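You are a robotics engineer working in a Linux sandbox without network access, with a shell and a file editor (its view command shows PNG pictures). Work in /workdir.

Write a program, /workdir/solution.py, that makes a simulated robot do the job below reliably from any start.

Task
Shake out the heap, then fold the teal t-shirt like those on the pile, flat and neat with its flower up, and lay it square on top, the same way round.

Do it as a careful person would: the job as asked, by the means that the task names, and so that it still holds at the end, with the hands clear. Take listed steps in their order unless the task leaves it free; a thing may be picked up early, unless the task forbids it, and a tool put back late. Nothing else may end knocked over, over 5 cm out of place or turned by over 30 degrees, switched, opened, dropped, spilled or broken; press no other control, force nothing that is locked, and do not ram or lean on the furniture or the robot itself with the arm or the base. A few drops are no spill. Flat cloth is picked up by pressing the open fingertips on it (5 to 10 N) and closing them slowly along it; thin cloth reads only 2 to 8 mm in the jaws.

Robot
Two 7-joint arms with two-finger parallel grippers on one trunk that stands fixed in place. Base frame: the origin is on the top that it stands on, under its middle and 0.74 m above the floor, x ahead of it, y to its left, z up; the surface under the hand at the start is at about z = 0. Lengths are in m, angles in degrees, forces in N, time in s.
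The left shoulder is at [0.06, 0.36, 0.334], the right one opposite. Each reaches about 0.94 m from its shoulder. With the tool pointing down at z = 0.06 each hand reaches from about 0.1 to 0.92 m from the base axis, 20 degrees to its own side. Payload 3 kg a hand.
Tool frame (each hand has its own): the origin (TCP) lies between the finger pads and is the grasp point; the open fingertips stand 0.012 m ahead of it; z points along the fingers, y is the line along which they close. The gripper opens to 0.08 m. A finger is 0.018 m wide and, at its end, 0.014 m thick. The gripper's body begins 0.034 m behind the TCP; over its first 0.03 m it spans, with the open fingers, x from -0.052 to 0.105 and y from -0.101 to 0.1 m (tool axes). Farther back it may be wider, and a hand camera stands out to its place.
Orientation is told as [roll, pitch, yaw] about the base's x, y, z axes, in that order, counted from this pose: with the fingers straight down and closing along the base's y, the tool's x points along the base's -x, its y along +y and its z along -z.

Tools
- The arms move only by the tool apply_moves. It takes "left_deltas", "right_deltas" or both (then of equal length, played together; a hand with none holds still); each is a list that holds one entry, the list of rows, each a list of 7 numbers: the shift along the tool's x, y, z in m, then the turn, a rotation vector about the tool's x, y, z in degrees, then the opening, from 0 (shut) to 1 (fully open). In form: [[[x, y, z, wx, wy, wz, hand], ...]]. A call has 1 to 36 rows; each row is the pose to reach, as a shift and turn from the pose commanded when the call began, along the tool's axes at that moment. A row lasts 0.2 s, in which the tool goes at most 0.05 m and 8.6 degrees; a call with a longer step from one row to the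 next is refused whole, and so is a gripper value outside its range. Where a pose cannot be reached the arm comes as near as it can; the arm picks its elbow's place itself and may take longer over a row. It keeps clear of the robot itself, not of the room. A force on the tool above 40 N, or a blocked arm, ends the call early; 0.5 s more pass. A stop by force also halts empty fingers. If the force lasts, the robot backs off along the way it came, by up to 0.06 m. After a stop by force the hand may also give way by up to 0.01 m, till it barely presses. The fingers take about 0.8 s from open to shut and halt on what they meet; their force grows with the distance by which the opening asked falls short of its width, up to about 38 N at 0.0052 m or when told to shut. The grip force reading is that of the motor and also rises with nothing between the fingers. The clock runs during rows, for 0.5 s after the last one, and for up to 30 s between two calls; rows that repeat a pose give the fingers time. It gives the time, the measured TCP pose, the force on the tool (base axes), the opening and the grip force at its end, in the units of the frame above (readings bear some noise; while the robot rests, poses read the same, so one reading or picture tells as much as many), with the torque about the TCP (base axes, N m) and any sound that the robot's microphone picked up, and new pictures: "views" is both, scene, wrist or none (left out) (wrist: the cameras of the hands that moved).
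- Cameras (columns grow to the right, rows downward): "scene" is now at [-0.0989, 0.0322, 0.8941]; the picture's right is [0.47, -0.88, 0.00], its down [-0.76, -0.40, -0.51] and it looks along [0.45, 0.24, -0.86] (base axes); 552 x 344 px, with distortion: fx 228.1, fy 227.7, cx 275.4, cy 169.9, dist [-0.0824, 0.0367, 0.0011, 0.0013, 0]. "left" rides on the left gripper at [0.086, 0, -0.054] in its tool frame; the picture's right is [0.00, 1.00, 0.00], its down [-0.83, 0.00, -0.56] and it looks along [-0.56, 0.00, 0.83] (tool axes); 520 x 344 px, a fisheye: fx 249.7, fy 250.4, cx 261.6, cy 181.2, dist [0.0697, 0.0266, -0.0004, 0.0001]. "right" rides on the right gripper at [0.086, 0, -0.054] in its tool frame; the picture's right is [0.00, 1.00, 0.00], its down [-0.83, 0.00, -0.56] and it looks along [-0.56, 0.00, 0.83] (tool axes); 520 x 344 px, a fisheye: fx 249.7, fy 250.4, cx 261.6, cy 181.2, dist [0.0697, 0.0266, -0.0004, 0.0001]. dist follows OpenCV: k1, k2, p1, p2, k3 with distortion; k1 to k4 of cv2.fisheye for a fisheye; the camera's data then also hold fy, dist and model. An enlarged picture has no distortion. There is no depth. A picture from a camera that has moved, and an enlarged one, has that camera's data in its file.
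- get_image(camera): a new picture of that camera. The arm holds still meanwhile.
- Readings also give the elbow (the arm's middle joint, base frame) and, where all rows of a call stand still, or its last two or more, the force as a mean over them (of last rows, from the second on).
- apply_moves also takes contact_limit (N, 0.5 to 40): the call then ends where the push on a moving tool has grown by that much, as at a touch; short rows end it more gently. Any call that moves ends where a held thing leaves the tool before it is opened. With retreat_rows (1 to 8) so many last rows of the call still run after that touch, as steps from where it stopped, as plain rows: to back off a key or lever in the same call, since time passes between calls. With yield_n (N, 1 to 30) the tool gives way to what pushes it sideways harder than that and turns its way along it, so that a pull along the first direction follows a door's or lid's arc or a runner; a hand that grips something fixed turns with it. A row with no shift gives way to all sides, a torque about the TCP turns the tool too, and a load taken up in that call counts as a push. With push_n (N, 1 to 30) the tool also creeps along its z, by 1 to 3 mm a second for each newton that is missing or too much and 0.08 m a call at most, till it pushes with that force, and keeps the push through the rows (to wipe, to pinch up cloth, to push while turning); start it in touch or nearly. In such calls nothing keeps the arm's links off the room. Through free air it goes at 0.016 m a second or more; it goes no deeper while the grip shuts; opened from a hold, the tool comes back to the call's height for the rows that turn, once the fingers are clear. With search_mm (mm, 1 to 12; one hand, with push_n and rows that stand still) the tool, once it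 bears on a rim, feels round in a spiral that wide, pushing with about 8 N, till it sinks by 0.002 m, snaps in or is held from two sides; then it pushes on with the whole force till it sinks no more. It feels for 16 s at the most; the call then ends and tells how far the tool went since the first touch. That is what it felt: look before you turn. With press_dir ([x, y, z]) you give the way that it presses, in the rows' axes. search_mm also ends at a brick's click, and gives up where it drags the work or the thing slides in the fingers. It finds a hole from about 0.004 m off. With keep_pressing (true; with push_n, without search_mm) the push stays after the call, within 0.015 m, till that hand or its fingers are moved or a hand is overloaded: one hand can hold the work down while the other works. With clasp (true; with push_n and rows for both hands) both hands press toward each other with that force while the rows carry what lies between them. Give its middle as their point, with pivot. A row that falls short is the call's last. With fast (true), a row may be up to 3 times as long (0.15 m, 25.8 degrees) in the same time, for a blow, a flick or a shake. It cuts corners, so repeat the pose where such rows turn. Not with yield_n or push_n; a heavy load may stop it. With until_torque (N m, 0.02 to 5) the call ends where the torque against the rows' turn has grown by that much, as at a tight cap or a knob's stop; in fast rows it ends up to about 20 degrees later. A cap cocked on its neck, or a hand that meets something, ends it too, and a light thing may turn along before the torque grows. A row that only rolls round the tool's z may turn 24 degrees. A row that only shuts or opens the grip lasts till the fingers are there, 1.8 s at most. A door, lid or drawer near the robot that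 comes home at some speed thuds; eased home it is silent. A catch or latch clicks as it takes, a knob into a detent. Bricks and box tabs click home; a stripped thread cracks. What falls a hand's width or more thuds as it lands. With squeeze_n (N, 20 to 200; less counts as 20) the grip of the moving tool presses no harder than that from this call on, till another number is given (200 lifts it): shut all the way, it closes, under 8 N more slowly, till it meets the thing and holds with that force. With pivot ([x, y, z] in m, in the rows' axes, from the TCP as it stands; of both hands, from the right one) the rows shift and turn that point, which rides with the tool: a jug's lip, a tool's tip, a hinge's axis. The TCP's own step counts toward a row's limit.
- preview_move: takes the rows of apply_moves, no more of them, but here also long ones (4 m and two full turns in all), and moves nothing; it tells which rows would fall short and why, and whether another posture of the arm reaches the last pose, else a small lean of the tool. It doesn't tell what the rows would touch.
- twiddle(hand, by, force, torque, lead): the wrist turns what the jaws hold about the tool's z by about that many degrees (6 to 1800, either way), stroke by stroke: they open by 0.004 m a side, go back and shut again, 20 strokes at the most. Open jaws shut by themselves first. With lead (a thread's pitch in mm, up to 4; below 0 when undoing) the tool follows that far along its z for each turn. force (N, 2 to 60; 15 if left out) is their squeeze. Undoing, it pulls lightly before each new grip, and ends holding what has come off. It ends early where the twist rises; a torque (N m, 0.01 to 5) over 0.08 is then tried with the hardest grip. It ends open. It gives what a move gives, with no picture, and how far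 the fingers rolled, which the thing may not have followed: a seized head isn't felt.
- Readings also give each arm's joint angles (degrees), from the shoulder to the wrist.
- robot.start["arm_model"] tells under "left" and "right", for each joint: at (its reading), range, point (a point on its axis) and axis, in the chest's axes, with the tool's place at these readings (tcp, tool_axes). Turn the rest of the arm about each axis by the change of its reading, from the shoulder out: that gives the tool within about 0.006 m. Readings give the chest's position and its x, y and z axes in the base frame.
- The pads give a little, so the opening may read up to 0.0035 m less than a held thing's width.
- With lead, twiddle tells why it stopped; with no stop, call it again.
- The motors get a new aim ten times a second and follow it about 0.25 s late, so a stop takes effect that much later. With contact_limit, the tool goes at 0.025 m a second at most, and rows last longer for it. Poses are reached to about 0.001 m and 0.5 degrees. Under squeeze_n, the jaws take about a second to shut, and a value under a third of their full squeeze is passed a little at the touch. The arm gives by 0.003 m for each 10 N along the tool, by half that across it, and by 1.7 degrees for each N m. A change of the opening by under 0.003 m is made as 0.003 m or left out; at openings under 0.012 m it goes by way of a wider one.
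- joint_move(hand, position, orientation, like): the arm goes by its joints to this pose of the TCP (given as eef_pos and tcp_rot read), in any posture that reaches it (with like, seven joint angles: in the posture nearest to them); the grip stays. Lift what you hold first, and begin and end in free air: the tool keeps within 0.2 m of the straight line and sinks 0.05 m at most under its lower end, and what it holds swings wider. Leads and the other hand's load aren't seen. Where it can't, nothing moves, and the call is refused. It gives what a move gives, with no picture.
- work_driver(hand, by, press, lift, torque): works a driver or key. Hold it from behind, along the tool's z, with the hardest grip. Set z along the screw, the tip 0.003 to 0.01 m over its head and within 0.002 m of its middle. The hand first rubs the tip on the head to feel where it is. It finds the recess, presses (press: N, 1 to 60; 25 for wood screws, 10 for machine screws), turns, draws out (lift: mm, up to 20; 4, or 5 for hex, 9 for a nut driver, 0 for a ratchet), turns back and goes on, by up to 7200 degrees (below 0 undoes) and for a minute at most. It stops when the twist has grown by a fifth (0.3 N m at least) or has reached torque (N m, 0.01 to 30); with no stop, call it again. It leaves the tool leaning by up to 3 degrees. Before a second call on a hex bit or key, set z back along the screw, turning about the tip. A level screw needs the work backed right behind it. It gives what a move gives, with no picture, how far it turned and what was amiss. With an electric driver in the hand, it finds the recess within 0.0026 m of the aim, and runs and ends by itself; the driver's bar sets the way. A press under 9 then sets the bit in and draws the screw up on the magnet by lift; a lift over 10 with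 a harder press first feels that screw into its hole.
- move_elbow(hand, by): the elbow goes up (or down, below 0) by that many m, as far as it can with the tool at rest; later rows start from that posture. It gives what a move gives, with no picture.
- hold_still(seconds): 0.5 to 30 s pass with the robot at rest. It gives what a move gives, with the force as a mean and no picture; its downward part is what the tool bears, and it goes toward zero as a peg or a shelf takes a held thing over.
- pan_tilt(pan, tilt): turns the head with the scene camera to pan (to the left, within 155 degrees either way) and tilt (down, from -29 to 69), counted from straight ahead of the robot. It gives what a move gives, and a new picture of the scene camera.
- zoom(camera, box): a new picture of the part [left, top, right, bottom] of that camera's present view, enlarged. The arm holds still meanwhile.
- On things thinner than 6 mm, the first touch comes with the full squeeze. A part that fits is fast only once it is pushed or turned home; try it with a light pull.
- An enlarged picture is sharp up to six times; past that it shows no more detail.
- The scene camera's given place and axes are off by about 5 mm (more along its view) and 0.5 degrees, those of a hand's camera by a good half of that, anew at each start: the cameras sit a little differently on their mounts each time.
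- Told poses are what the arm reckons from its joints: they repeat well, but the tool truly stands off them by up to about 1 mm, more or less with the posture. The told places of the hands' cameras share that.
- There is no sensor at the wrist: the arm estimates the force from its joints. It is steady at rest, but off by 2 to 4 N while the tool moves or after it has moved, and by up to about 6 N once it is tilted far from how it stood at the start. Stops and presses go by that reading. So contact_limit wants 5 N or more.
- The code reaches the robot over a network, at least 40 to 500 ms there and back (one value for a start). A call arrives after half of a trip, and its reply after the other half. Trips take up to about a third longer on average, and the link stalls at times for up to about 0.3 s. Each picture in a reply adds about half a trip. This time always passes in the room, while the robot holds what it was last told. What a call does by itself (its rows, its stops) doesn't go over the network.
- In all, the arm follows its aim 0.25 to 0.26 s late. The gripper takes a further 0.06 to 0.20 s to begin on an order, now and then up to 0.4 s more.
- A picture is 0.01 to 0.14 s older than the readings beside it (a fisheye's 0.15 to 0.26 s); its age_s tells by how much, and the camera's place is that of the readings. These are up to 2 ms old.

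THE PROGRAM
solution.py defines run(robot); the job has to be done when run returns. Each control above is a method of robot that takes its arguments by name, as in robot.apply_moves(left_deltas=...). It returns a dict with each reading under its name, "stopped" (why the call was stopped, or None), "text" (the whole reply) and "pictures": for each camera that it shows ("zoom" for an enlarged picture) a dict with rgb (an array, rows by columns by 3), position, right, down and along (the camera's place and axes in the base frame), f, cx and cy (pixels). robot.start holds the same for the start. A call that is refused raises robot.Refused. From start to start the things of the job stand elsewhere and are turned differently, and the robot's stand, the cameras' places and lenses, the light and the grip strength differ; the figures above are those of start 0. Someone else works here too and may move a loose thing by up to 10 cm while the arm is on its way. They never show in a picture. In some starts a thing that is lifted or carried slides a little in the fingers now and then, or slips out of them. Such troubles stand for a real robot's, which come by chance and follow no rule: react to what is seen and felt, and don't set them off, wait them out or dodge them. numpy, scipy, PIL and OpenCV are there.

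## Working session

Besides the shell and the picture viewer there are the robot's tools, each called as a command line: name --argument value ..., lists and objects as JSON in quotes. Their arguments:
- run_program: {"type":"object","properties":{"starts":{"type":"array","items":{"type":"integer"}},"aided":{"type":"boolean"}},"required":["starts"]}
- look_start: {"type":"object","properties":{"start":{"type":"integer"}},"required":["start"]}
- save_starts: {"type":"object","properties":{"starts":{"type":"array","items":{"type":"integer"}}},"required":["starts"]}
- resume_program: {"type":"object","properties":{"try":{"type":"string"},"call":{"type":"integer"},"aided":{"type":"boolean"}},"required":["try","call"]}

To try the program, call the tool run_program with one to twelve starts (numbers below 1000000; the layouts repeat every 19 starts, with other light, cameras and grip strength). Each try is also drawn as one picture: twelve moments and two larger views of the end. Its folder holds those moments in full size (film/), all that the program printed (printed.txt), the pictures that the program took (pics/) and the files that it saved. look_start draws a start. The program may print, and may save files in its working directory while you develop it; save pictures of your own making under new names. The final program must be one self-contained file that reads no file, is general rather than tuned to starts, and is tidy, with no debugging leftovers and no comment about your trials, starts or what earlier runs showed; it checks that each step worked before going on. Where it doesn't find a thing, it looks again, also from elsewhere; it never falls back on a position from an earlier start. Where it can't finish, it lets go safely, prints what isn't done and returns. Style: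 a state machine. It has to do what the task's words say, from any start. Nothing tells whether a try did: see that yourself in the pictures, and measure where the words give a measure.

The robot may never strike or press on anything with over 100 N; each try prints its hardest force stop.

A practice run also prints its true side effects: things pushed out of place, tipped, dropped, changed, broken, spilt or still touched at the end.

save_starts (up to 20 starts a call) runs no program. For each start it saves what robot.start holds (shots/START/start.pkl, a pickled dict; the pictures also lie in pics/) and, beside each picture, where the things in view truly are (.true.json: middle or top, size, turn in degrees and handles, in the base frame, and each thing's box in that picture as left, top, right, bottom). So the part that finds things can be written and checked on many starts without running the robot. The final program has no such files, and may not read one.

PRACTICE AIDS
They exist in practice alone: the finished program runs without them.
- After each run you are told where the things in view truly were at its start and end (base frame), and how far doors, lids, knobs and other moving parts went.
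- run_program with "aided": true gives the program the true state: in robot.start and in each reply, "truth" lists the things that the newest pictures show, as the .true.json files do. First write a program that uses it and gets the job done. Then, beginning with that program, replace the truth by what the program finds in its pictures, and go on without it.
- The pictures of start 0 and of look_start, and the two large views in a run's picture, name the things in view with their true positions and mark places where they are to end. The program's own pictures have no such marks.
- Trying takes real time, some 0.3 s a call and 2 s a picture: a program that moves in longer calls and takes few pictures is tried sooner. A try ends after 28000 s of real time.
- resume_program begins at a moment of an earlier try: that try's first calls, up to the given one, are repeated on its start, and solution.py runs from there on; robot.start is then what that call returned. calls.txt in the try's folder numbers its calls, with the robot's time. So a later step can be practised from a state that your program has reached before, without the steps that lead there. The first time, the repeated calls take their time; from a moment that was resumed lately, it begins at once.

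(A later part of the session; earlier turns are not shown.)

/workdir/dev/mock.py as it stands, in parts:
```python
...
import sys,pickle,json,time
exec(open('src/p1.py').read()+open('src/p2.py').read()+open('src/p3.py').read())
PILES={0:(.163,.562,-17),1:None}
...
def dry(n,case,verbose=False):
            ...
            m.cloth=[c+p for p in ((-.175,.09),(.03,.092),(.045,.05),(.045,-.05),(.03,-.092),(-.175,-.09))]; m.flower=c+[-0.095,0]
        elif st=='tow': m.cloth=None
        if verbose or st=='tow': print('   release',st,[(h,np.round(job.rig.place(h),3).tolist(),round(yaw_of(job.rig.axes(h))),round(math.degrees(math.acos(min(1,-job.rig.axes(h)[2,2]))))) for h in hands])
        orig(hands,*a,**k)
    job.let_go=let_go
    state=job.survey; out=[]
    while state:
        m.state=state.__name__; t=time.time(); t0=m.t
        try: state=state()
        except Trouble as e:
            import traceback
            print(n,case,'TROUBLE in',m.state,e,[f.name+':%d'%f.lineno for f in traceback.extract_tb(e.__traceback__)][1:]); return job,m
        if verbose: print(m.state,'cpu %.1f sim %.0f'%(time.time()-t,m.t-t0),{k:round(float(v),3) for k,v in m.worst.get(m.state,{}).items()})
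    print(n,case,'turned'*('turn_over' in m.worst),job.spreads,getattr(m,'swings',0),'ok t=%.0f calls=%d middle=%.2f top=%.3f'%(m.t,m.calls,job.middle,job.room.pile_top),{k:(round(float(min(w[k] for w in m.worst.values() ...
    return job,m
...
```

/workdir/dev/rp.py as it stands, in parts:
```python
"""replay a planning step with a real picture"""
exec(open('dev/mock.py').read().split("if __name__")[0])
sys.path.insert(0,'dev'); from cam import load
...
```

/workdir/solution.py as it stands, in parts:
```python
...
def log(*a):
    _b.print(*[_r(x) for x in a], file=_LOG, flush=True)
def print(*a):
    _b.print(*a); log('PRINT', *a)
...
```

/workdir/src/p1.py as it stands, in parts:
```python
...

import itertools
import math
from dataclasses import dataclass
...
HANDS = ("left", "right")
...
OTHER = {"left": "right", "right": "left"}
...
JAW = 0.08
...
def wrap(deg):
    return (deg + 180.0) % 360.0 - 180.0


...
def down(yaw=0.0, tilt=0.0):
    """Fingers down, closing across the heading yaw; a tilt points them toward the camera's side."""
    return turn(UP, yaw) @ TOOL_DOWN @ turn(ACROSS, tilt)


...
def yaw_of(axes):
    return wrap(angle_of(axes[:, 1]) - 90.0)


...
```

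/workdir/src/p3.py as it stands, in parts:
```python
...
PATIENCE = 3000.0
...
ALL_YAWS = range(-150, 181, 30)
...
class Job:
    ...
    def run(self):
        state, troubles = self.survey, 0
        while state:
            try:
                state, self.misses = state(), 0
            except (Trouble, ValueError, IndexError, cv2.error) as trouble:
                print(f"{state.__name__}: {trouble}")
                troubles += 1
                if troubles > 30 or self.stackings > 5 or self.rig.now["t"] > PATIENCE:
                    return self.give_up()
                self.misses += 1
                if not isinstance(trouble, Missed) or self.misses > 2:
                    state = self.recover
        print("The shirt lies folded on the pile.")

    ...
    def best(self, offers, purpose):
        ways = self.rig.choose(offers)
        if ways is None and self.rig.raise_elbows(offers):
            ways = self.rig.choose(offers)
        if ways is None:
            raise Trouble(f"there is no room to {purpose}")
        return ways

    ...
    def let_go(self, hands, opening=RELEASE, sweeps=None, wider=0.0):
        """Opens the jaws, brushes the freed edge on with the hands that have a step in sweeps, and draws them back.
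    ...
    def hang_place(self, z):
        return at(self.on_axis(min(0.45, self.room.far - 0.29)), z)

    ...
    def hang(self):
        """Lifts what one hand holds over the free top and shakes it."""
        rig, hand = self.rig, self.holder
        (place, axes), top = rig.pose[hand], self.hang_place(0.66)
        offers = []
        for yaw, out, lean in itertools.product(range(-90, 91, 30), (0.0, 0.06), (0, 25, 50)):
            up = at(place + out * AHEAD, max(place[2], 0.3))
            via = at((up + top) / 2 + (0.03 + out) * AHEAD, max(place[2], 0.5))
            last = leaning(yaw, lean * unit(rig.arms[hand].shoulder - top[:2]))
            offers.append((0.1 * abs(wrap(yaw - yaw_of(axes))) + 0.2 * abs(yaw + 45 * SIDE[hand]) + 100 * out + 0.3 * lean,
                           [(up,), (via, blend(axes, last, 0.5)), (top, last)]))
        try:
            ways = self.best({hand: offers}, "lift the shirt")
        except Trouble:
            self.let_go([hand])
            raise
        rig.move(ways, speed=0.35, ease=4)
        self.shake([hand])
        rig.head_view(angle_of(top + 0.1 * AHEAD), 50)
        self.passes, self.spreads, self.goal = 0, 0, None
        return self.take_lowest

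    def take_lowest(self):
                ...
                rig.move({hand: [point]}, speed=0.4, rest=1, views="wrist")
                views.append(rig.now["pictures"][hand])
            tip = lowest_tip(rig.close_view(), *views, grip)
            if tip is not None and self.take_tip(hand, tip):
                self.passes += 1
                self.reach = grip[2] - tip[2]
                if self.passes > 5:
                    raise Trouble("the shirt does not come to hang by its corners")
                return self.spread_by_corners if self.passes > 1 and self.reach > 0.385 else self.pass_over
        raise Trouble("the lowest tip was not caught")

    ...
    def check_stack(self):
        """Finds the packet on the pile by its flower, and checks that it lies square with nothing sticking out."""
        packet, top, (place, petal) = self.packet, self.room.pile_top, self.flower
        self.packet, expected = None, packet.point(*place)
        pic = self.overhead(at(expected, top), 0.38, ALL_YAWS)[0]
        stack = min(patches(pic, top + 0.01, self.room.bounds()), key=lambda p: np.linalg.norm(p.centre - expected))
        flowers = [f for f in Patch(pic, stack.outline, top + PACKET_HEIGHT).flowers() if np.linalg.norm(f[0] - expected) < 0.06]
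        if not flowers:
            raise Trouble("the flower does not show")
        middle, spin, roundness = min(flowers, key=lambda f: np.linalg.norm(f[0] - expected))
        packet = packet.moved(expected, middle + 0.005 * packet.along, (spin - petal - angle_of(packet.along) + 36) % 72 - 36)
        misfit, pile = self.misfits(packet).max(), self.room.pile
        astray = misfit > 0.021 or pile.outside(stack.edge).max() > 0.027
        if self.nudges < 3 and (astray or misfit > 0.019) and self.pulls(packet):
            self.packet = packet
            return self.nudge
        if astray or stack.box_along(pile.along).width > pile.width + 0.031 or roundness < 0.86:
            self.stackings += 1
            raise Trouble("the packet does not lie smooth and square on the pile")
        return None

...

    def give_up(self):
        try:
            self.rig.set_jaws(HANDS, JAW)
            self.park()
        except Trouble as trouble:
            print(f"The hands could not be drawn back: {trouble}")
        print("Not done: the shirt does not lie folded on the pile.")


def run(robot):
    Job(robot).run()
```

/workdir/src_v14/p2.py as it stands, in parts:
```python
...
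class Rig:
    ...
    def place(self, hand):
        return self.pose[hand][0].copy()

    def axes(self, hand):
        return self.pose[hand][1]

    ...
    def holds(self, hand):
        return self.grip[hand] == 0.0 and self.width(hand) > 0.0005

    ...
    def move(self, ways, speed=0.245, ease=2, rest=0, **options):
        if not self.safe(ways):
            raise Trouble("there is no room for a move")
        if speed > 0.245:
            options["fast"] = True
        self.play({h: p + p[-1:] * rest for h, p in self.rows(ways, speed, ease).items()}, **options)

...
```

```bash
cd /workdir; ls runs | tail -13; R=$(cd runs; ls -d 047_*); python3 dev/pk.py $R; ls -la pics/m.png; cat dev/sk.py; cat dev/se.py
```

```text
046_start150
047_start135
047_start140
047_start153
047_start155
047_start156
047_start158
047_start160
047_start161
047_start163
047_start166
047_start167
047_start170
047_start135 0 /116_right.png /131_right.png 0.215x0.193 u0.120 v0.021 r0.92 check_packet: the packet is not square or not of the pile's length
047_start140 0 /160_right.png /174_right.png 0.238x0.189 u0.146 v0.000 r0.93 The shirt lies folded on the pile.
047_start153 0 /139_right.png /154_right.png 0.228x0.178 u0.144 v0.001 r0.92 The shirt lies folded on the pile.
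047_start155 0 /158_right.png /173_right.png 0.237x0.189 u0.139 v-0.014 r0.93 The shirt lies folded on the pile.
047_start156 0 /126_right.png /141_right.png 0.228x0.169 u0.139 v-0.004 r0.88 The shirt lies folded on the pile.
047_start158 0 /157_right.png /171_right.png 0.185x0.198 u0.124 v0.010 r0.76 check_packet: the packet is not square or not of the pile's length
047_start160 0 /114_right.png /129_right.png 0.231x0.173 u0.137 v-0.001 r0.97 The shirt lies folded on the pile.
047_start161 0 /159_right.png /172_right.png 0.233x0.190 u0.143 v-0.009 r0.75 check_packet: the top of the packet does not lie smooth and straight
047_start163 0 /118_right.png /133_right.png 0.215x0.184 u0.131 v-0.004 r0.94 The shirt lies folded on the pile.
047_start166 0 /158_right.png /172_right.png 0.231x0.166 u0.137 v-0.004 r0.93 The shirt lies folded on the pile.
047_start167 0 /149_right.png /163_right.png 0.236x0.175 u0.138 v-0.005 r0.94 The shirt lies folded on the pile.
-rw-r--r-- 1 agent agent 3374443 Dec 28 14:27 pics/m.png
# every stack view of runs in the goal frame: sk.py run...
import sys; exec(open('dev/pk.py').read().split("if __name__")[0])
ims=[]
for run in sys.argv[1:]:
    for n,fs,k,B,res,after in packets(run):
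        after=after.split('STATE recover')[0]; sts=after.split('STATE check_stack')[1:]
        for j,st in enumerate(sts):
            g=[float(x) for x in re.findall(r'STACK .* goal Frame\(\[([-\d.]+), ([-\d.]+)\] (-?\d+)deg ([\d.]+)x([\d.]+)',st)[0]]
            if j and re.findall(r'STACK (.*) goal',st)[0]==re.findall(r'STACK (.*) goal',sts[j-1])[0]: continue
            G=Frame(np.array(g[:2]),heading(g[2]),g[3],g[4])
            im=view(ld(fs[k+4+j]),G,-0.06,0.34,-0.13,0.17,0.05)
            cv2.rectangle(im,(int(170-g[4]*500),int(340-g[3]*1000)),(int(170+g[4]*500),340),(0,0,255),1)
            cv2.putText(im,'%s.%d.%d %s'%(run[9:],n,j,re.findall(r'misfit ([\d.]+)',st)[0]),(3,394),0,.6,(0,0,255),2); ims.append(im)
while len(ims)%6: ims.append(ims[0]*0)
cv2.imwrite('pics/m.png',np.vstack([np.hstack(ims[i:i+6]) for i in range(0,len(ims),6)]))
import sys; exec(open('dev/pk.py').read().split("if __name__")[0])
for run in sys.argv[1:]:
    for n,fs,k,B,res,after in packets(run):
        after=after.split('STATE recover')[0]; sts=after.split('STATE check_stack')[1:]
        if not sts: continue
        j=len(sts)-1; st=sts[j]
        g=[float(x) for x in re.findall(r'STACK .* goal Frame\(\[([-\d.]+), ([-\d.]+)\] (-?\d+)deg ([\d.]+)x([\d.]+)',st)[0]]
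        G=Frame(np.array(g[:2]),heading(g[2]),g[3],g[4]); pic=ld(fs[k+4+j])
        s=min(patches(pic,0.052,Frame(np.array([-0.12,0.05]),AHEAD[:2],0.8,1.6)),key=lambda p:np.linalg.norm(p.centre-G.middle()))
        u,v=G.local(s.edge); u=u-G.length/2+0.005
        sd=np.array([s.sides(G,x) for x in np.arange(0.01,G.length-0.02,0.02)])
        print(run[9:],n,'u %.3f %.3f v %.3f %.3f W %.3f out %.3f'%(u.min(),u.max(),v.min(),v.max(),np.ptp(v),G.outside(s.edge).max()),'R',(1000*sd[:,0]).astype(int),'L',(1000*sd[:,1]).astype(int),res[:20])
```

View /workdir/pics/m.png

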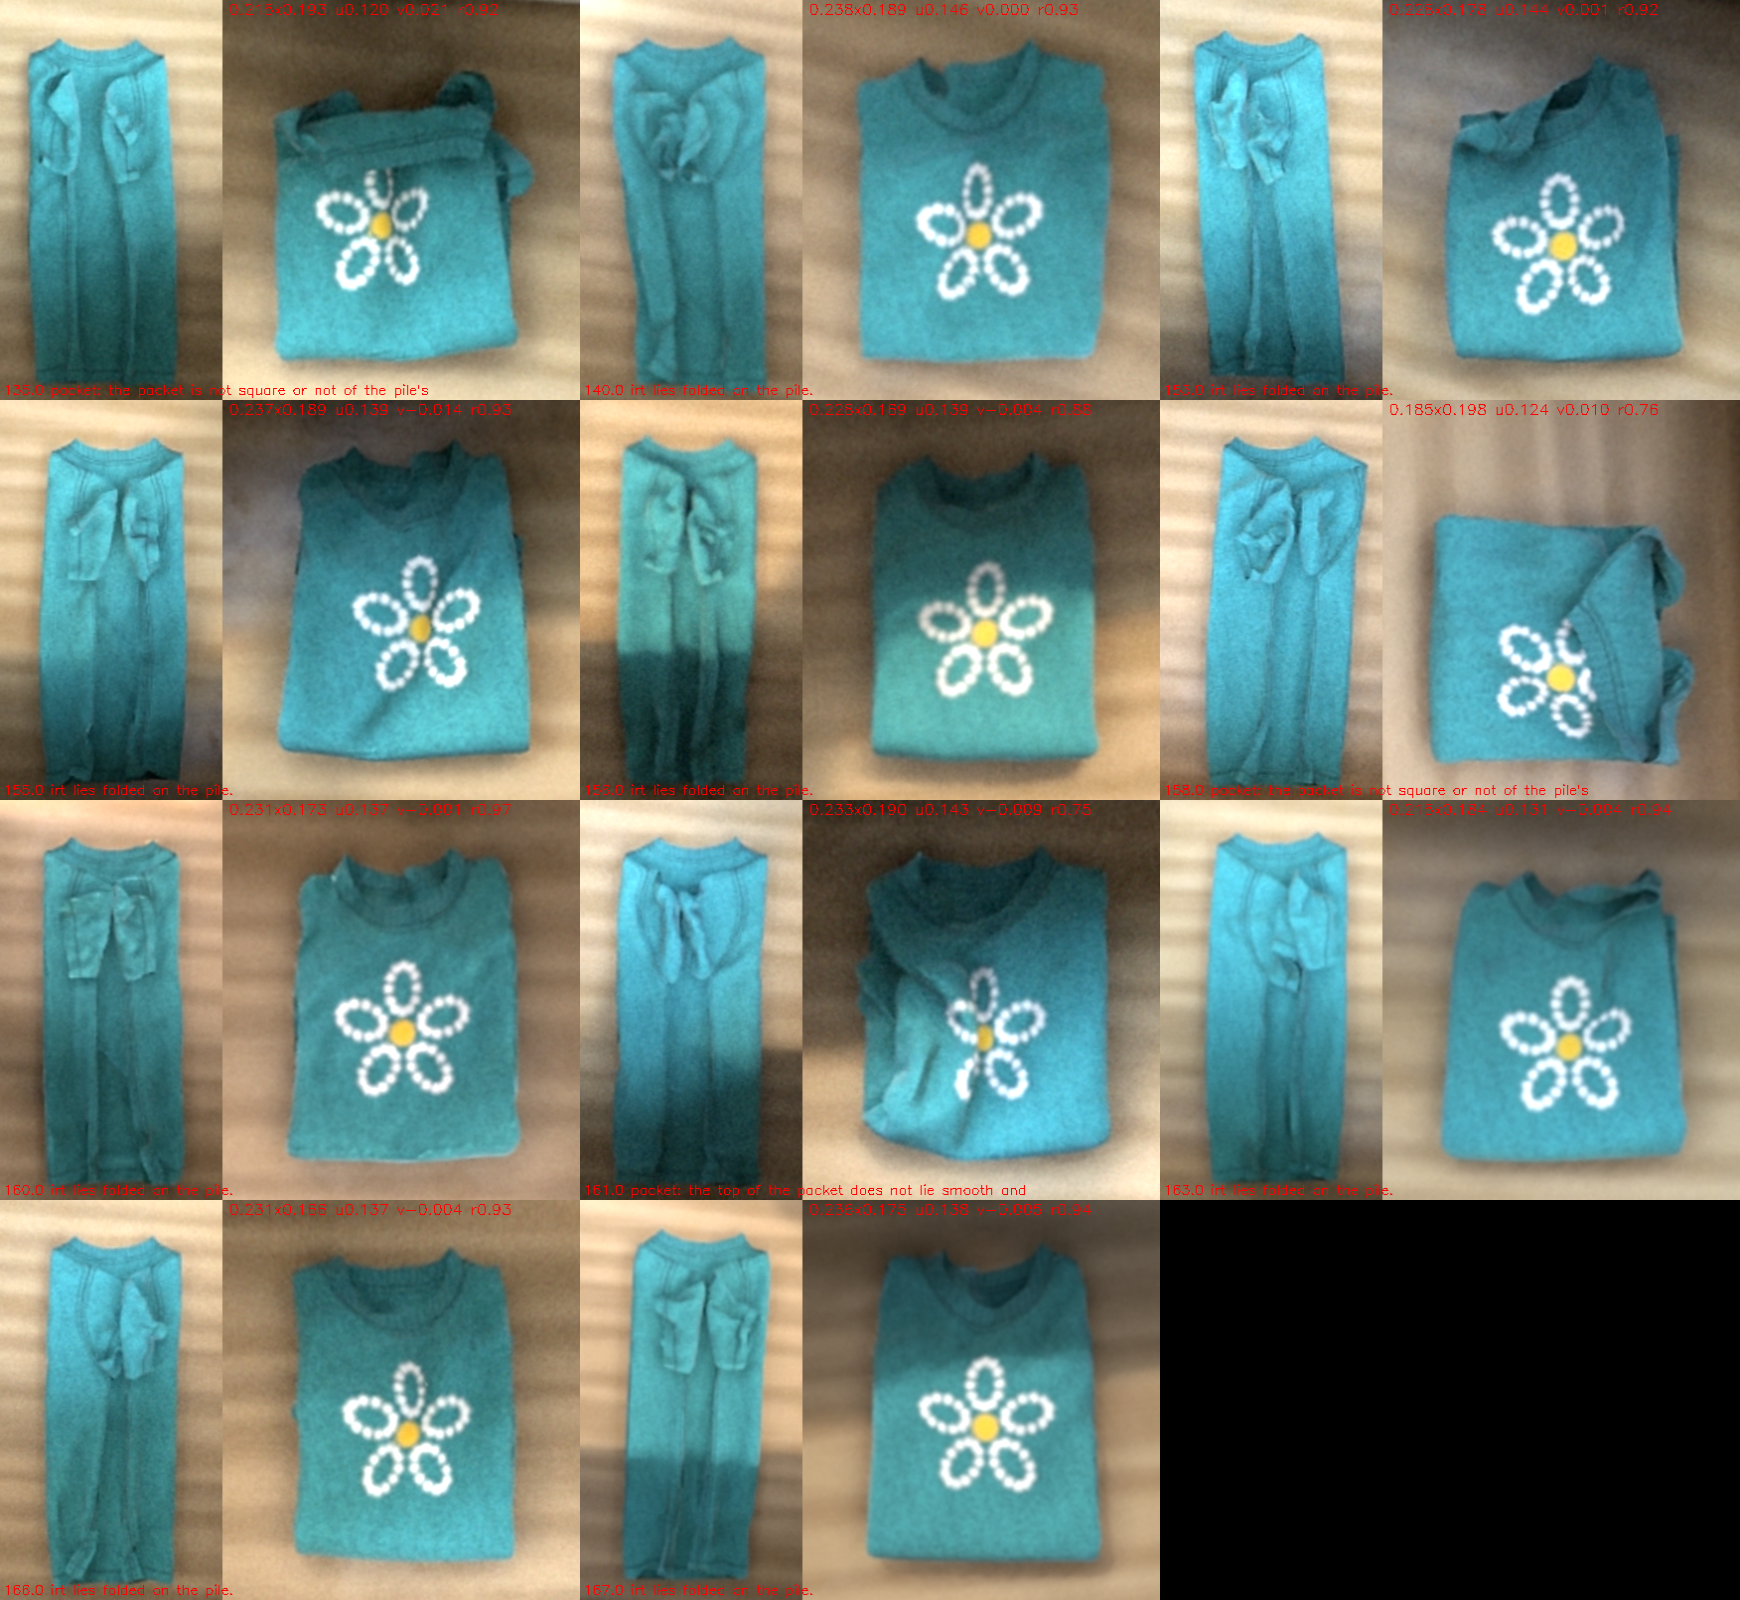

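```bash
cd /workdir; cp pics/m.png pics/m_pk.png; R=$(cd runs; ls -d 047_*); python3 dev/se.py $R; for r in $R; do echo $r $(grep -o 't=[0-9.]* w=[0-9]*' runs/$r/log.txt | tail -1); done; grep -h "#" runs/047_start167/log.txt | grep -B3 -A3 '!!' | cut -c1-330 | grep -B3 -A3 "40 N"
```

```text
140 0 u -0.120 0.118 v -0.103 0.110 W 0.213 out 0.015 R [ -85  -90  -92  -95  -98 -100 -101 -102 -102  -98  -98] L [ 86  87  87  89  92  96  99 102 107 109  91] The shirt lies folde
153 0 u -0.107 0.114 v -0.108 0.084 W 0.192 out 0.019 R [ -92  -95  -99 -101 -102 -103 -104 -107 -107  -96] L [73 79 81 82 83 83 83 83 83 82] The shirt lies folde
155 0 u -0.105 0.122 v -0.107 0.092 W 0.200 out 0.013 R [ -98 -101 -102 -102 -102 -101 -103 -104 -107  -97  -93] L [83 88 90 92 90 89 89 88 87 87 88] The shirt lies folde
156 0 u -0.105 0.117 v -0.097 0.085 W 0.182 out 0.012 R [-81 -84 -90 -90 -91 -91 -93 -94 -96 -96] L [76 81 82 82 83 83 84 84 84 82] The shirt lies folde
160 0 u -0.110 0.124 v -0.097 0.086 W 0.183 out 0.011 R [-91 -93 -94 -97 -95 -95 -95 -95 -96 -94 -93] L [80 80 82 82 85 86 86 85 85 85 83] The shirt lies folde
163 0 u -0.103 0.116 v -0.106 0.082 W 0.188 out 0.014 R [-100  -99 -100 -100 -101 -101 -102 -103 -105  -98] L [76 81 81 80 81 81 81 81 81 77] The shirt lies folde
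166 0 u -0.115 0.116 v -0.088 0.105 W 0.192 out 0.022 R [-77 -82 -83 -84 -85 -86 -87 -87 -86 -87 -75] L [ 92  93  95  96  96 100 100 101 102 104 104] The shirt lies folde
167 0 u -0.112 0.123 v -0.089 0.099 W 0.188 out 0.012 R [-87 -87 -87 -86 -87 -86 -85 -84 -84 -81 -78] L [86 89 89 90 91 93 95 98 98 99 97] The shirt lies folde
047_start135 t=270.5 w=2051
047_start140 t=410.4 w=2832
047_start153 t=343.9 w=2601
047_start155 t=372.0 w=2727
047_start156 t=307.9 w=2353
047_start158 t=375.6 w=2650
047_start160 t=311.1 w=2319
047_start161 t=392.0 w=2752
047_start163 t=324.4 w=2366
047_start166 t=382.1 w=2541
047_start167 t=330.2 w=2439
047_start170 t=234.9 w=1878
#114 apply n=9 t=224.5 w=1754 | r 0.420 -0.361 0.357 F 1.0 -0.9 0.2 w 0.0798 q -1 -35 1 148 1 67 -1
#115 apply n=9 t=227.8 w=1758 | l 0.191 0.070 0.081 F -0.5 1.4 0.1 w 0.0460 q 36 1 31 163 -31 28 -9 | r 0.232 -0.091 0.064 F 1.7 -1.4 -0.4 w 0.0456 q 24 9 17 161 81 43 8
#116 apply n=3 t=229.0 w=1763 | l 0.201 0.083 0.024 F -1.2 0.3 0.4 w 0.0460 q 37 16 22 159 -58 24 10 | r 0.207 -0.060 0.025 F 1.4 -2.4 -0.4 w 0.0456 q 28 20 20 156 93 38 0
#117 apply n=14 t=231.5 w=1783 | l 0.203 0.085 0.017 F -0.3 1.3 2.3 w 0.0226 q 37 17 21 158 -60 24 11 | r 0.204 -0.054 0.019 F 2.8 -1.6 -0.1 w 0.0229 q 29 22 21 155 95 37 -1 !! stopped in row 10 (left hand): the force on the tool passed its limit at 40 N (the readings are from after the stop); the commanded pose is now the measu
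#118 apply n=1 t=232.5 w=1793 | l 0.203 0.085 0.017 F -0.7 1.6 0.9 w 0.0275 q 37 17 21 158 -60 24 10 | r 0.204 -0.054 0.019 F 2.5 -1.9 -0.2 w 0.0279 q 29 22 21 155 95 37 -1
#119 apply n=3 t=233.7 w=1804 | l 0.191 0.069 0.084 F -0.9 0.3 0.5 w 0.0275 q 33 1 34 163 -28 29 -12 | r 0.234 -0.093 0.068 F 2.0 -1.0 -0.2 w 0.0279 q 24 8 17 161 80 43 9
#120 apply n=10 t=236.5 w=1808 | l 0.419 0.340 0.360 F -0.1 -0.6 0.5 w 0.0800 q 1 -35 2 148 2 67 2 | r 0.420 -0.360 0.359 F 1.2 -0.9 -0.5 w 0.0796 q -0 -35 0 148 0 67 -0
```

```bash
cd /workdir; R=$(cd runs; ls -d 047_*); python3 dev/sk.py $R; for r in $R; do echo == $r; awk '/STATE fold_half/{p=1} /STATE check_packet/{p=0} p' runs/$r/log.txt | grep -A4 "let_go" | tail -5 | sed 's/ F [-0-9. ]*w/ w/g; s/ q [-0-9 ]*//g' | cut -c1-210; done
```

```text
== 047_start135
   let_go {'left': [[0.568, 0.055, 0.038], 58.726, [-0.105, -0.645, -0.757]], 'right': [[0.575, -0.088, 0.037], 90.296, [0.332, -0.258, -0.907]]}
#99 apply n=1 t=217.1 w=1694 | l 0.567 0.057 0.033 w 0.0280| r 0.575 -0.089 0.035 w 0.0275
#100 apply n=5 t=218.8 w=1719 | l 0.610 0.057 0.042 w 0.0420| r 0.632 -0.088 0.045 w 0.0415
#101 apply n=3 t=220.1 w=1733 | l 0.591 0.102 0.092 w 0.0420| r 0.589 -0.071 0.096 w 0.0415
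#102 apply n=9 t=222.8 w=1745 | l 0.420 0.341 0.357 w 0.0800| r 0.419 -0.360 0.358 w 0.0795
== 047_start140
   let_go {'left': [[0.556, -0.09, 0.047], -97.149, [0.341, -0.01, -0.94]], 'right': [[0.589, -0.248, 0.045], -19.845, [-0.198, 0.255, -0.946]]}
#136 apply n=1 t=319.7 w=2440 | l 0.556 -0.088 0.043 w 0.0276| r 0.589 -0.250 0.043 w 0.0285
#137 apply n=4 t=321.3 w=2457 | l 0.613 -0.080 0.052 w 0.0416| r 0.631 -0.244 0.045 w 0.0425
#138 apply n=3 t=322.6 w=2468 | l 0.568 -0.079 0.105 w 0.0416| r 0.622 -0.262 0.112 w 0.0425
#139 apply n=11 t=325.9 w=2472 | l 0.418 0.284 0.356 w 0.0796| r 0.419 -0.549 0.359 w 0.0800
== 047_start153
   let_go {'left': [[0.544, 0.063, 0.032], -129.709, [-0.101, -0.253, -0.962]], 'right': [[0.567, -0.067, 0.038], -68.565, [0.001, 0.685, -0.729]]}
#117 apply n=1 t=253.7 w=2020 | l 0.543 0.061 0.029 w 0.0283| r 0.566 -0.067 0.032 w 0.0278
#118 apply n=4 t=255.3 w=2040 | l 0.601 0.067 0.035 w 0.0423| r 0.609 -0.063 0.042 w 0.0415
#119 apply n=3 t=256.5 w=2058 | l 0.585 0.085 0.101 w 0.0423| r 0.592 -0.110 0.089 w 0.0417
#120 apply n=13 t=260.1 w=2073 | l 0.419 0.341 0.356 w 0.0800| r 0.422 -0.358 0.357 w 0.0796
== 047_start155
   let_go {'left': [[0.568, 0.089, 0.037], -105.366, [0.39, 0.229, -0.892]], 'right': [[0.57, -0.053, 0.039], -38.32, [-0.047, 0.54, -0.841]]}
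#134 apply n=1 t=307.4 w=2444 | l 0.568 0.089 0.035 w 0.0283| r 0.570 -0.054 0.038 w 0.0283
#135 apply n=4 t=308.9 w=2456 | l 0.625 0.089 0.044 w 0.0423| r 0.628 -0.054 0.043 w 0.0424
#136 apply n=3 t=310.1 w=2467 | l 0.578 0.073 0.093 w 0.0423| r 0.610 -0.091 0.099 w 0.0424
#137 apply n=10 t=313.2 w=2472 | l 0.420 0.340 0.357 w 0.0800| r 0.416 -0.360 0.358 w 0.0800
== 047_start156
   let_go {'left': [[0.468, 0.053, 0.037], -92.738, [0.342, 0.255, -0.905]], 'right': [[0.466, -0.086, 0.04], -41.445, [-0.021, 0.564, -0.826]]}
#108 apply n=1 t=239.0 w=1907 | l 0.468 0.053 0.035 w 0.0276| r 0.465 -0.086 0.039 w 0.0281
#109 apply n=4 t=240.5 w=1929 | l 0.526 0.051 0.045 w 0.0414| r 0.524 -0.088 0.044 w 0.0422
#110 apply n=3 t=242.6 w=1944 | l 0.481 0.032 0.096 w 0.0416| r 0.505 -0.128 0.099 w 0.0422
#111 apply n=9 t=246.2 w=1949 | l 0.421 0.341 0.358 w 0.0796| r 0.419 -0.360 0.359 w 0.0800
== 047_start158
   let_go {'left': [[0.571, -0.062, 0.036], -93.636, [0.342, -0.005, -0.94]], 'right': [[0.568, -0.217, 0.04], -42.319, [-0.014, 0.57, -0.822]]}
#133 apply n=1 t=320.6 w=2366 | l 0.572 -0.061 0.030 w 0.0281| r 0.568 -0.217 0.038 w 0.0274
#134 apply n=4 t=322.3 w=2393 | l 0.629 -0.065 0.041 w 0.0419| r 0.625 -0.220 0.044 w 0.0416
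#135 apply n=3 t=323.7 w=2409 | l 0.584 -0.066 0.094 w 0.0419| r 0.607 -0.260 0.098 w 0.0416
#136 apply n=11 t=327.0 w=2419 | l 0.422 0.292 0.359 w 0.0799| r 0.420 -0.513 0.358 w 0.0795
== 047_start160
   let_go {'left': [[0.469, 0.077, 0.037], -104.19, [0.386, 0.232, -0.893]], 'right': [[0.477, -0.063, 0.039], -37.196, [-0.056, 0.531, -0.846]]}
#97 apply n=1 t=231.7 w=1783 | l 0.469 0.079 0.035 w 0.0286| r 0.475 -0.063 0.035 w 0.0275
#98 apply n=5 t=233.6 w=1808 | l 0.527 0.081 0.044 w 0.0425| r 0.534 -0.061 0.042 w 0.0415
#99 apply n=3 t=235.1 w=1823 | l 0.480 0.064 0.093 w 0.0425| r 0.507 -0.098 0.095 w 0.0415
#100 apply n=10 t=239.0 w=1828 | l 0.419 0.340 0.358 w 0.0799| r 0.420 -0.356 0.358 w 0.0796
== 047_start161
   let_go {'left': [[0.572, -0.06, 0.036], -89.121, [0.342, 0.001, -0.94]], 'right': [[0.575, -0.214, 0.039], -37.966, [-0.05, 0.537, -0.842]]}
#136 apply n=1 t=333.2 w=2455 | l 0.573 -0.059 0.032 w 0.0276| r 0.575 -0.214 0.035 w 0.0279
#137 apply n=4 t=335.6 w=2482 | l 0.630 -0.059 0.042 w 0.0417| r 0.631 -0.214 0.040 w 0.0420
#138 apply n=3 t=337.0 w=2494 | l 0.585 -0.059 0.095 w 0.0417| r 0.615 -0.251 0.096 w 0.0420
#139 apply n=10 t=340.3 w=2501 | l 0.419 0.300 0.358 w 0.0798| r 0.419 -0.486 0.358 w 0.0798
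== 047_start163
   let_go {'left': [[0.564, 0.074, 0.032], -106.343, [0.154, 0.225, -0.962]], 'right': [[0.561, -0.063, 0.038], -59.829, [-0.093, 0.65, -0.754]]}
#100 apply n=1 t=249.6 w=1893 | l 0.564 0.075 0.029 w 0.0283| r 0.560 -0.063 0.035 w 0.0283
#101 apply n=5 t=251.7 w=1916 | l 0.623 0.074 0.042 w 0.0423| r 0.618 -0.064 0.046 w 0.0423
#102 apply n=3 t=253.4 w=1931 | l 0.579 0.058 0.095 w 0.0423| r 0.598 -0.109 0.095 w 0.0423
#103 apply n=10 t=256.6 w=1937 | l 0.419 0.338 0.359 w 0.0800| r 0.418 -0.359 0.358 w 0.0800
== 047_start166
   let_go {'left': [[0.565, -0.08, 0.035], -90.153, [0.342, -0.0, -0.94]], 'right': [[0.567, -0.219, 0.039], -38.951, [-0.042, 0.545, -0.838]]}
#133 apply n=1 t=316.9 w=2208 | l 0.565 -0.078 0.033 w 0.0280| r 0.567 -0.220 0.037 w 0.0280
#134 apply n=4 t=318.5 w=2227 | l 0.622 -0.078 0.043 w 0.0419| r 0.625 -0.220 0.042 w 0.0420
#135 apply n=3 t=319.8 w=2242 | l 0.578 -0.078 0.095 w 0.0420| r 0.607 -0.259 0.098 w 0.0420
#136 apply n=10 t=323.0 w=2248 | l 0.419 0.293 0.356 w 0.0799| r 0.418 -0.523 0.357 w 0.0799
== 047_start167
   let_go {'left': [[0.459, 0.082, 0.039], 37.798, [-0.051, -0.536, -0.843]], 'right': [[0.456, -0.057, 0.037], 104.821, [0.388, -0.231, -0.892]]}
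#129 apply n=1 t=257.0 w=1947 | l 0.458 0.082 0.036 w 0.0275| r 0.455 -0.058 0.037 w 0.0276
#130 apply n=4 t=258.6 w=1967 | l 0.516 0.080 0.040 w 0.0415| r 0.513 -0.059 0.045 w 0.0416
#131 apply n=3 t=259.9 w=1980 | l 0.499 0.118 0.097 w 0.0415| r 0.467 -0.042 0.095 w 0.0416
#132 apply n=10 t=263.1 w=1986 | l 0.420 0.339 0.359 w 0.0795| r 0.419 -0.360 0.359 w 0.0796
== 047_start170
```

View /workdir/pics/m.png

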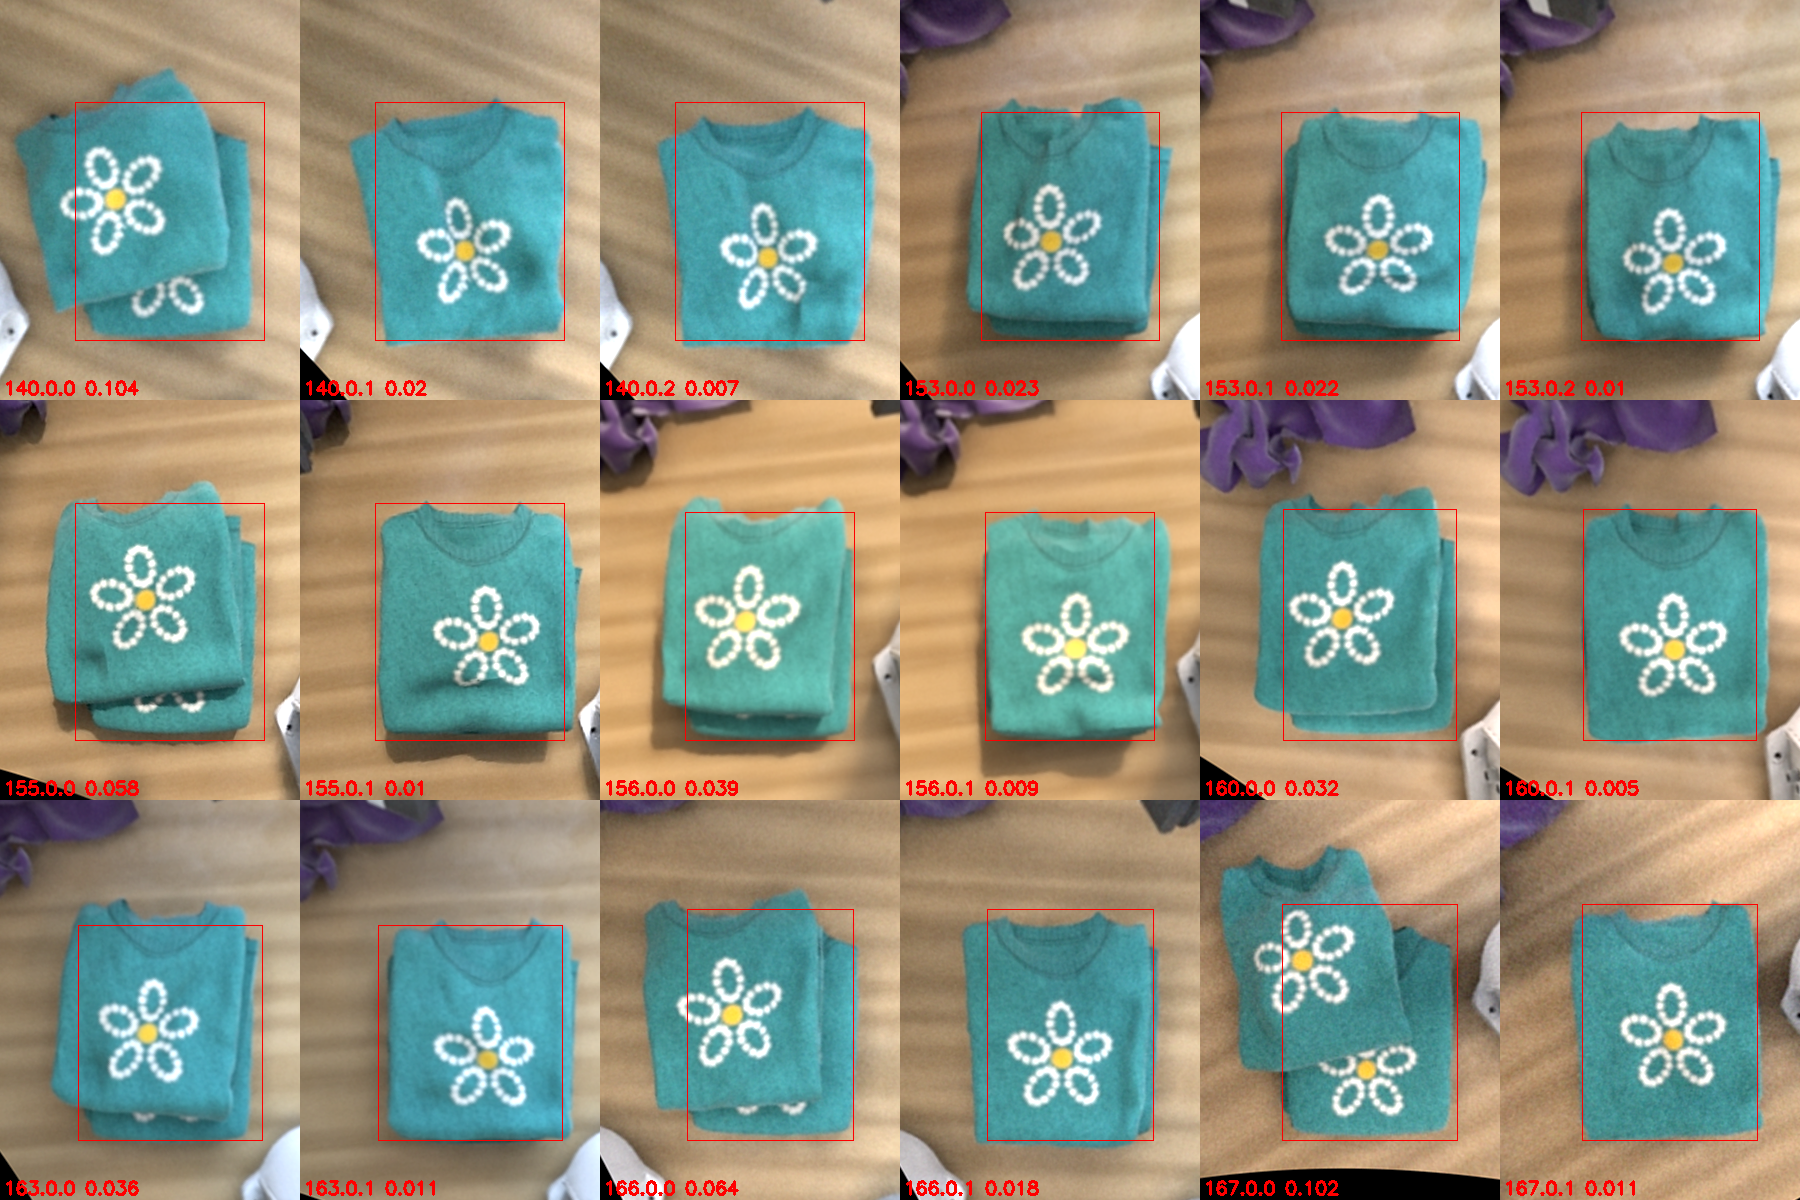

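```bash
cd /workdir; cp -r src src_v15; stat -c '%y %n' runs/047_start140/film.png runs/046_start145/film.png solution.py
python3 - <<'E'
import glob,re,collections
b=collections.defaultdict(list)
for f in sorted(glob.glob('runs/0[34]*/log.txt')):
    m=re.findall(r't=([\d.]+) w=(\d+)',open(f).read())
    if len(m)>5: b[f[5:8]].append((float(m[-1][0])-float(m[0][0]),int(m[-1][1])))
for k,v in list(b.items())[-9:]: print(k,len(v),[(round(t),round(w/max(t,1),1)) for t,w in sorted(v)][-6:])
s=open('src/p3.py').read()
old=s[s.index("        state, troubles = self.survey, 0\n"):s.index("        print(\"The shirt lies folded")]
new='''        state, troubles = self.survey, 0
        while state:
            if troubles > 30 or self.stackings > 5 or self.rig.now["t"] > PATIENCE:
                return self.give_up()
            try:
                state, self.misses = state(), 0
            except (Trouble, ValueError, IndexError, cv2.error) as trouble:
                print(f"{state.__name__}: {trouble}")
                troubles += 1
                self.misses += 1
                if not isinstance(trouble, Missed) or self.misses > 2:
                    state = self.recover
'''
s=s.replace(old,new)
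old=s[s.index("    def give_up(self):"):s.index("        print(\"Not done:")]
new='''    def give_up(self):
        """Lets go, of a hanging shirt only once it rests on the top, and says what is not done."""
        rig = self.rig
        for hand in sorted(HANDS, key=lambda h: rig.place(h)[2]):
            if rig.holds(hand) and not rig.holds(OTHER[hand]) and rig.place(hand)[2] > 0.2:
                offers = [(abs(wrap(yaw - yaw_of(rig.axes(hand)))), [(self.hang_place(0.2), down(yaw))]) for yaw in ALL_YAWS]
                with contextlib.suppress(Trouble):
                    rig.move(self.best({hand: offers}, "set the shirt down"))
            try:
                self.let_go([hand], JAW)
            except Trouble as trouble:
                print(f"The {hand} hand could not be drawn back: {trouble}")
'''
s=s.replace(old,new).replace("pile.width + 0.031","pile.width + 0.028")
open('src/p3.py','w').write(s)
s=open('src/p1.py').read().replace("import itertools\n","import contextlib\nimport itertools\n",1); open('src/p1.py','w').write(s)
E
sed -n 1,32p src/p1.py; grep -n "def holds" -A4 src/p2.py; grep -n "def call" -A22 src/p2.py
cat > /tmp/gu.py <<'E'
src=open('dev/mock.py').read().split("if __name__")[0].replace("        try: state=state()","        if m.state==STOP[0]:\n            print(STOP,{h:(job.rig.place(h).round(2).tolist(),bool(job.rig.holds(h))) for h in HANDS}); m.state='give_up'; job.give_up(); print({h:(job.rig.place(h).round(2).tolist(),job.rig.grip[h]) for h in HANDS},m.worst.get('give_up')); return\n        try: state=state()")
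STOP=['']
exec(src)
for n,st in ((3,'survey'),(3,'take_lowest'),(7,'pass_over'),(8,'spread_by_corners')):
    STOP[0]=st; dry(n,'F')
E
time python3 /tmp/gu.py | cut -c1-300
```

```text
1970-01-01 00:00:00.000000000 +0000 runs/047_start140/film.png
1970-01-01 00:00:00.000000000 +0000 runs/046_start145/film.png
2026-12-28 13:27:47.091113749 +0000 solution.py
038 1 [(32, 3.9)]
039 1 [(89, 4.3)]
040 1 [(59, 4.8)]
041 6 [(203, 8.4), (219, 8.8), (246, 8.0), (278, 8.3), (329, 7.8), (358, 7.7)]
042 12 [(270, 6.4), (292, 6.4), (294, 7.3), (303, 6.0), (394, 5.7), (445, 5.6)]
044 12 [(326, 7.6), (343, 7.4), (352, 7.4), (532, 5.2), (574, 6.1), (625, 5.8)]
045 12 [(345, 6.8), (349, 6.7), (391, 6.4), (401, 6.4), (434, 6.8), (543, 7.1)]
046 12 [(738, 6.5), (749, 6.2), (754, 6.6), (862, 6.1), (884, 6.0), (958, 6.5)]
047 12 [(341, 7.6), (369, 7.4), (373, 7.1), (380, 6.7), (390, 7.1), (409, 6.9)]
"""Shakes out a heaped t-shirt, folds it like those on the pile and lays it on top of them.

The heap is lifted and passed from hand to hand by its lowest tip until it hangs by two corners.
It is then spread by those, by its sleeves and by its hem, so that it lies flat and face down with
its collar toward the robot. Both sides are folded in, the collar end is folded over the hem, and
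the packet is drawn onto the pile by a corner. Lengths are in m, angles in degrees.
"""

import contextlib
import itertools
import math
from dataclasses import dataclass

import cv2
import numpy as np
from scipy.spatial.distance import cdist
from scipy.spatial.transform import Rotation

HANDS = ("left", "right")
SIDE = {"left": 1.0, "right": -1.0}
OTHER = {"left": "right", "right": "left"}
AHEAD, ACROSS, UP = np.eye(3)
TOOL_DOWN = np.diag([-1.0, 1.0, -1.0])
JAW = 0.08
FINGERTIP = 0.012
HAND_CAMERA = np.array([0.086, 0.0, -0.054])


class Trouble(Exception):
    """A step did not work out."""


154:    def holds(self, hand):
155-        return self.grip[hand] == 0.0 and self.width(hand) > 0.0005
156-
157-    def call(self, tool, **options):
158-        try:
157:    def call(self, tool, **options):
158-        try:
159-            reply = getattr(self.robot, tool)(**options)
160-        except self.robot.Refused as refusal:
161-            raise Trouble(f"{tool} was refused ({refusal})") from refusal
162-        if "left_eef_pos" in reply:
163-            self.now = reply
164-        return reply
165-
166-    def picture(self, camera):
167-        return self.call("get_image", camera=camera)["pictures"][camera]
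168-
169-    def head_view(self, pan, tilt):
170-        return self.call("pan_tilt", pan=float(pan), tilt=float(tilt))["pictures"]["scene"]
171-
172-    def close_view(self):
173-        return self.call("zoom", camera="scene", box=[76, 0, 476, 280])["pictures"]["zoom"]
174-
175-    def knots(self, hand, way, count):
176-        knots = [(*self.pose[hand], self.grip[hand])]
177-        for point in list(way) + [()] * (count - len(way)):
178-            knots.append(tuple(o if n is None else n for o, n in zip(knots[-1], (*point, None, None, None))))
179-        return knots
['survey'] {'left': ([0.43, 0.46, 0.35], False), 'right': ([0.52, 0.02, 0.37], False)}
Not done: the shirt does not lie folded on the pile.
{'left': ([0.42, 0.34, 0.36], 1.0), 'right': ([0.42, -0.36, 0.36], 1.0)} {'miss': np.float64(-0.0006790490870889249), 'arms': np.float64(0.13624184161689906), 'wall': np.float64(0.17121444244666353), 'gnd': np.float64(0.34646645205499244), 'q6': 9, 'own': np.float64(0.18798721447186498)}
['take_lowest'] {'left': ([0.42, 0.34, 0.36], False), 'right': ([0.45, 0.0, 0.66], True)}
Not done: the shirt does not lie folded on the pile.
{'left': ([0.42, 0.34, 0.36], 1.0), 'right': ([0.42, -0.36, 0.36], 1.0)} {'miss': np.float64(-0.0013947854363592558), 'arms': np.float64(0.1292854701083233), 'wall': np.float64(0.18112057547647153), 'gnd': np.float64(0.23509793270062843), 'q6': 9, 'own': np.float64(0.17143060926325956)}
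['pass_over'] {'left': ([0.45, -0.19, 0.66], True), 'right': ([0.42, -0.22, 0.42], True)}
Not done: the shirt does not lie folded on the pile.
{'left': ([0.42, 0.28, 0.36], 1.0), 'right': ([0.42, -0.55, 0.36], 1.0)} {'miss': np.float64(-0.001402274378875313), 'arms': np.float64(0.11198168247848819), 'wall': np.float64(0.051174930073884066), 'gnd': np.float64(0.23460917257955335), 'q6': 9, 'own': np.float64(0.17170464336334798)}
['spread_by_corners'] {'left': ([0.35, 0.0, 0.78], True), 'right': ([0.32, 0.03, 0.35], True)}
Not done: the shirt does not lie folded on the pile.
{'left': ([0.42, 0.34, 0.36], 1.0), 'right': ([0.42, -0.36, 0.36], 1.0)} {'miss': np.float64(-0.0013280173673041122), 'arms': np.float64(0.16518285293733614), 'wall': np.float64(0.09179951325486717), 'gnd': np.float64(0.21893899507906783), 'q6': 9, 'own': np.float64(0.16889243865499182)}
real	0m6.657s
user	0m6.742s
sys	0m0.107s
```

```bash
cd /workdir; cat dev/pk.py; grep -n "    def end" -A8 src/p1.py; grep -n "    def sides" -A8 src/p1.py
```

```text
# all packets (and the strip before) of runs: pk.py run...
import sys,glob,json,re,numpy as np,cv2
sys.path.insert(0,'dev'); from cam import load
exec(open('src/p1.py').read())
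def ld(f):
    p=load(f)
    for k in ('position','right','down','along'): p[k]=np.array(p[k])
    return p
def view(p,F,u0,u1,v0,v1,z,s=1000):
    us,vs=np.meshgrid(np.linspace(u1,u0,int((u1-u0)*s)),np.linspace(v1,v0,int((v1-v0)*s)),indexing='ij')
    px=project(p,np.insert(F.point(us[...,None],vs[...,None]),2,z,axis=-1)).astype(np.float32)
    im=cv2.remap(p['rgb'],px[...,0],px[...,1],cv2.INTER_CUBIC)[...,::-1].astype(np.float32)
    return np.clip(255*(im/np.percentile(im,99))**0.9,0,255).astype(np.uint8).copy()
def packets(run):
    d='runs/'+run; L=open(d+'/log.txt').read()
    fs=[f for f in sorted(glob.glob(d+'/pics/*.png')) if 'scene' not in f and 'zoom' not in f]
    z={f:json.load(open(f[:-4]+'.json'))['position'] for f in fs}
    ks=[i for i,f in enumerate(fs[:-2]) if i>6 and f.endswith('left.png') and fs[i+1]==f.replace('left','right') and 0.22<z[f][2]<0.42]
    parts=L.split('STATE check_packet')
    for n,(k,before,after) in enumerate(zip(ks,parts,parts[1:])):
        b=[float(x) for x in re.findall(r'as_body Frame\(\[([-\d.]+), ([-\d.]+)\] (-?\d+)deg',before)[-1]]
        res=re.search(r'PRINT (.*)',after).group(1)
        yield n,fs,k,Frame(np.array(b[:2]),heading(b[2])),res,after
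if __name__=='__main__':
    cells=[]
    for run in sys.argv[1:]:
        for n,fs,k,B,res,after in packets(run):
            a=view(ld(fs[k-1]),B,-0.03,0.47,-0.14,0.14,0.006,800)
            p=ld(fs[k+2]); pa=patches(p,0.021,Frame(np.array([0.2,B.origin[1]]),AHEAD[:2],0.6,0.5))[0]
            F=as_folded(pa) or pa.box(-B.along)
            b=view(p,F,-0.03,0.27,-0.135,0.135,0.021,1334)[:400]
            cell=np.hstack([a[:400],b]); fl=pa.flowers()
            txt='%.3fx%.3f'%(F.length,F.width)+(' u%.3f v%.3f r%.2f'%(F.length-F.local(fl[0][0])[0],F.local(fl[0][0])[1],fl[0][2]) if fl else '')
            print(run,n,fs[k-1][-14:],fs[k+2][-14:],txt,res)
            cv2.putText(cell,run[9:]+'.%d '%n+res[6:60],(3,394),0,.45,(0,0,255),1); cv2.putText(cell,txt,(230,14),0,.5,(0,0,255),1)
            cells.append(cv2.resize(cell,(580,400)))
    while len(cells)%3: cells.append(cells[0]*0)
    cv2.imwrite('pics/m.png',np.vstack([np.hstack(cells[i:i+3]) for i in range(0,len(cells),3)]))
314:    def end(self, frame, v):
315-        """Where the cloth begins along the frame at v across it."""
316-        us, vs = frame.local(self.edge)
317-        near = us[np.abs(vs - v) < 0.005]
318-        return near.min() if len(near) else np.nan
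319-
320-    def seam(self, frame):
321-        """How plainly a dark seam runs along the edge where the frame begins."""
322-        vs, us = np.arange(-0.1, 0.101, 0.02), np.arange(0.002, 0.027, 0.002)
308:    def sides(self, frame, u):
309-        """Where the cloth ends on the right and on the left at u along the frame."""
310-        us, vs = frame.local(self.edge)
311-        near = vs[np.abs(us - u) < 0.005]
312-        return (near.min(), near.max()) if len(near) else (0.0, 0.0)
313-
314-    def end(self, frame, v):
315-        """Where the cloth begins along the frame at v across it."""
316-        us, vs = frame.local(self.edge)
```

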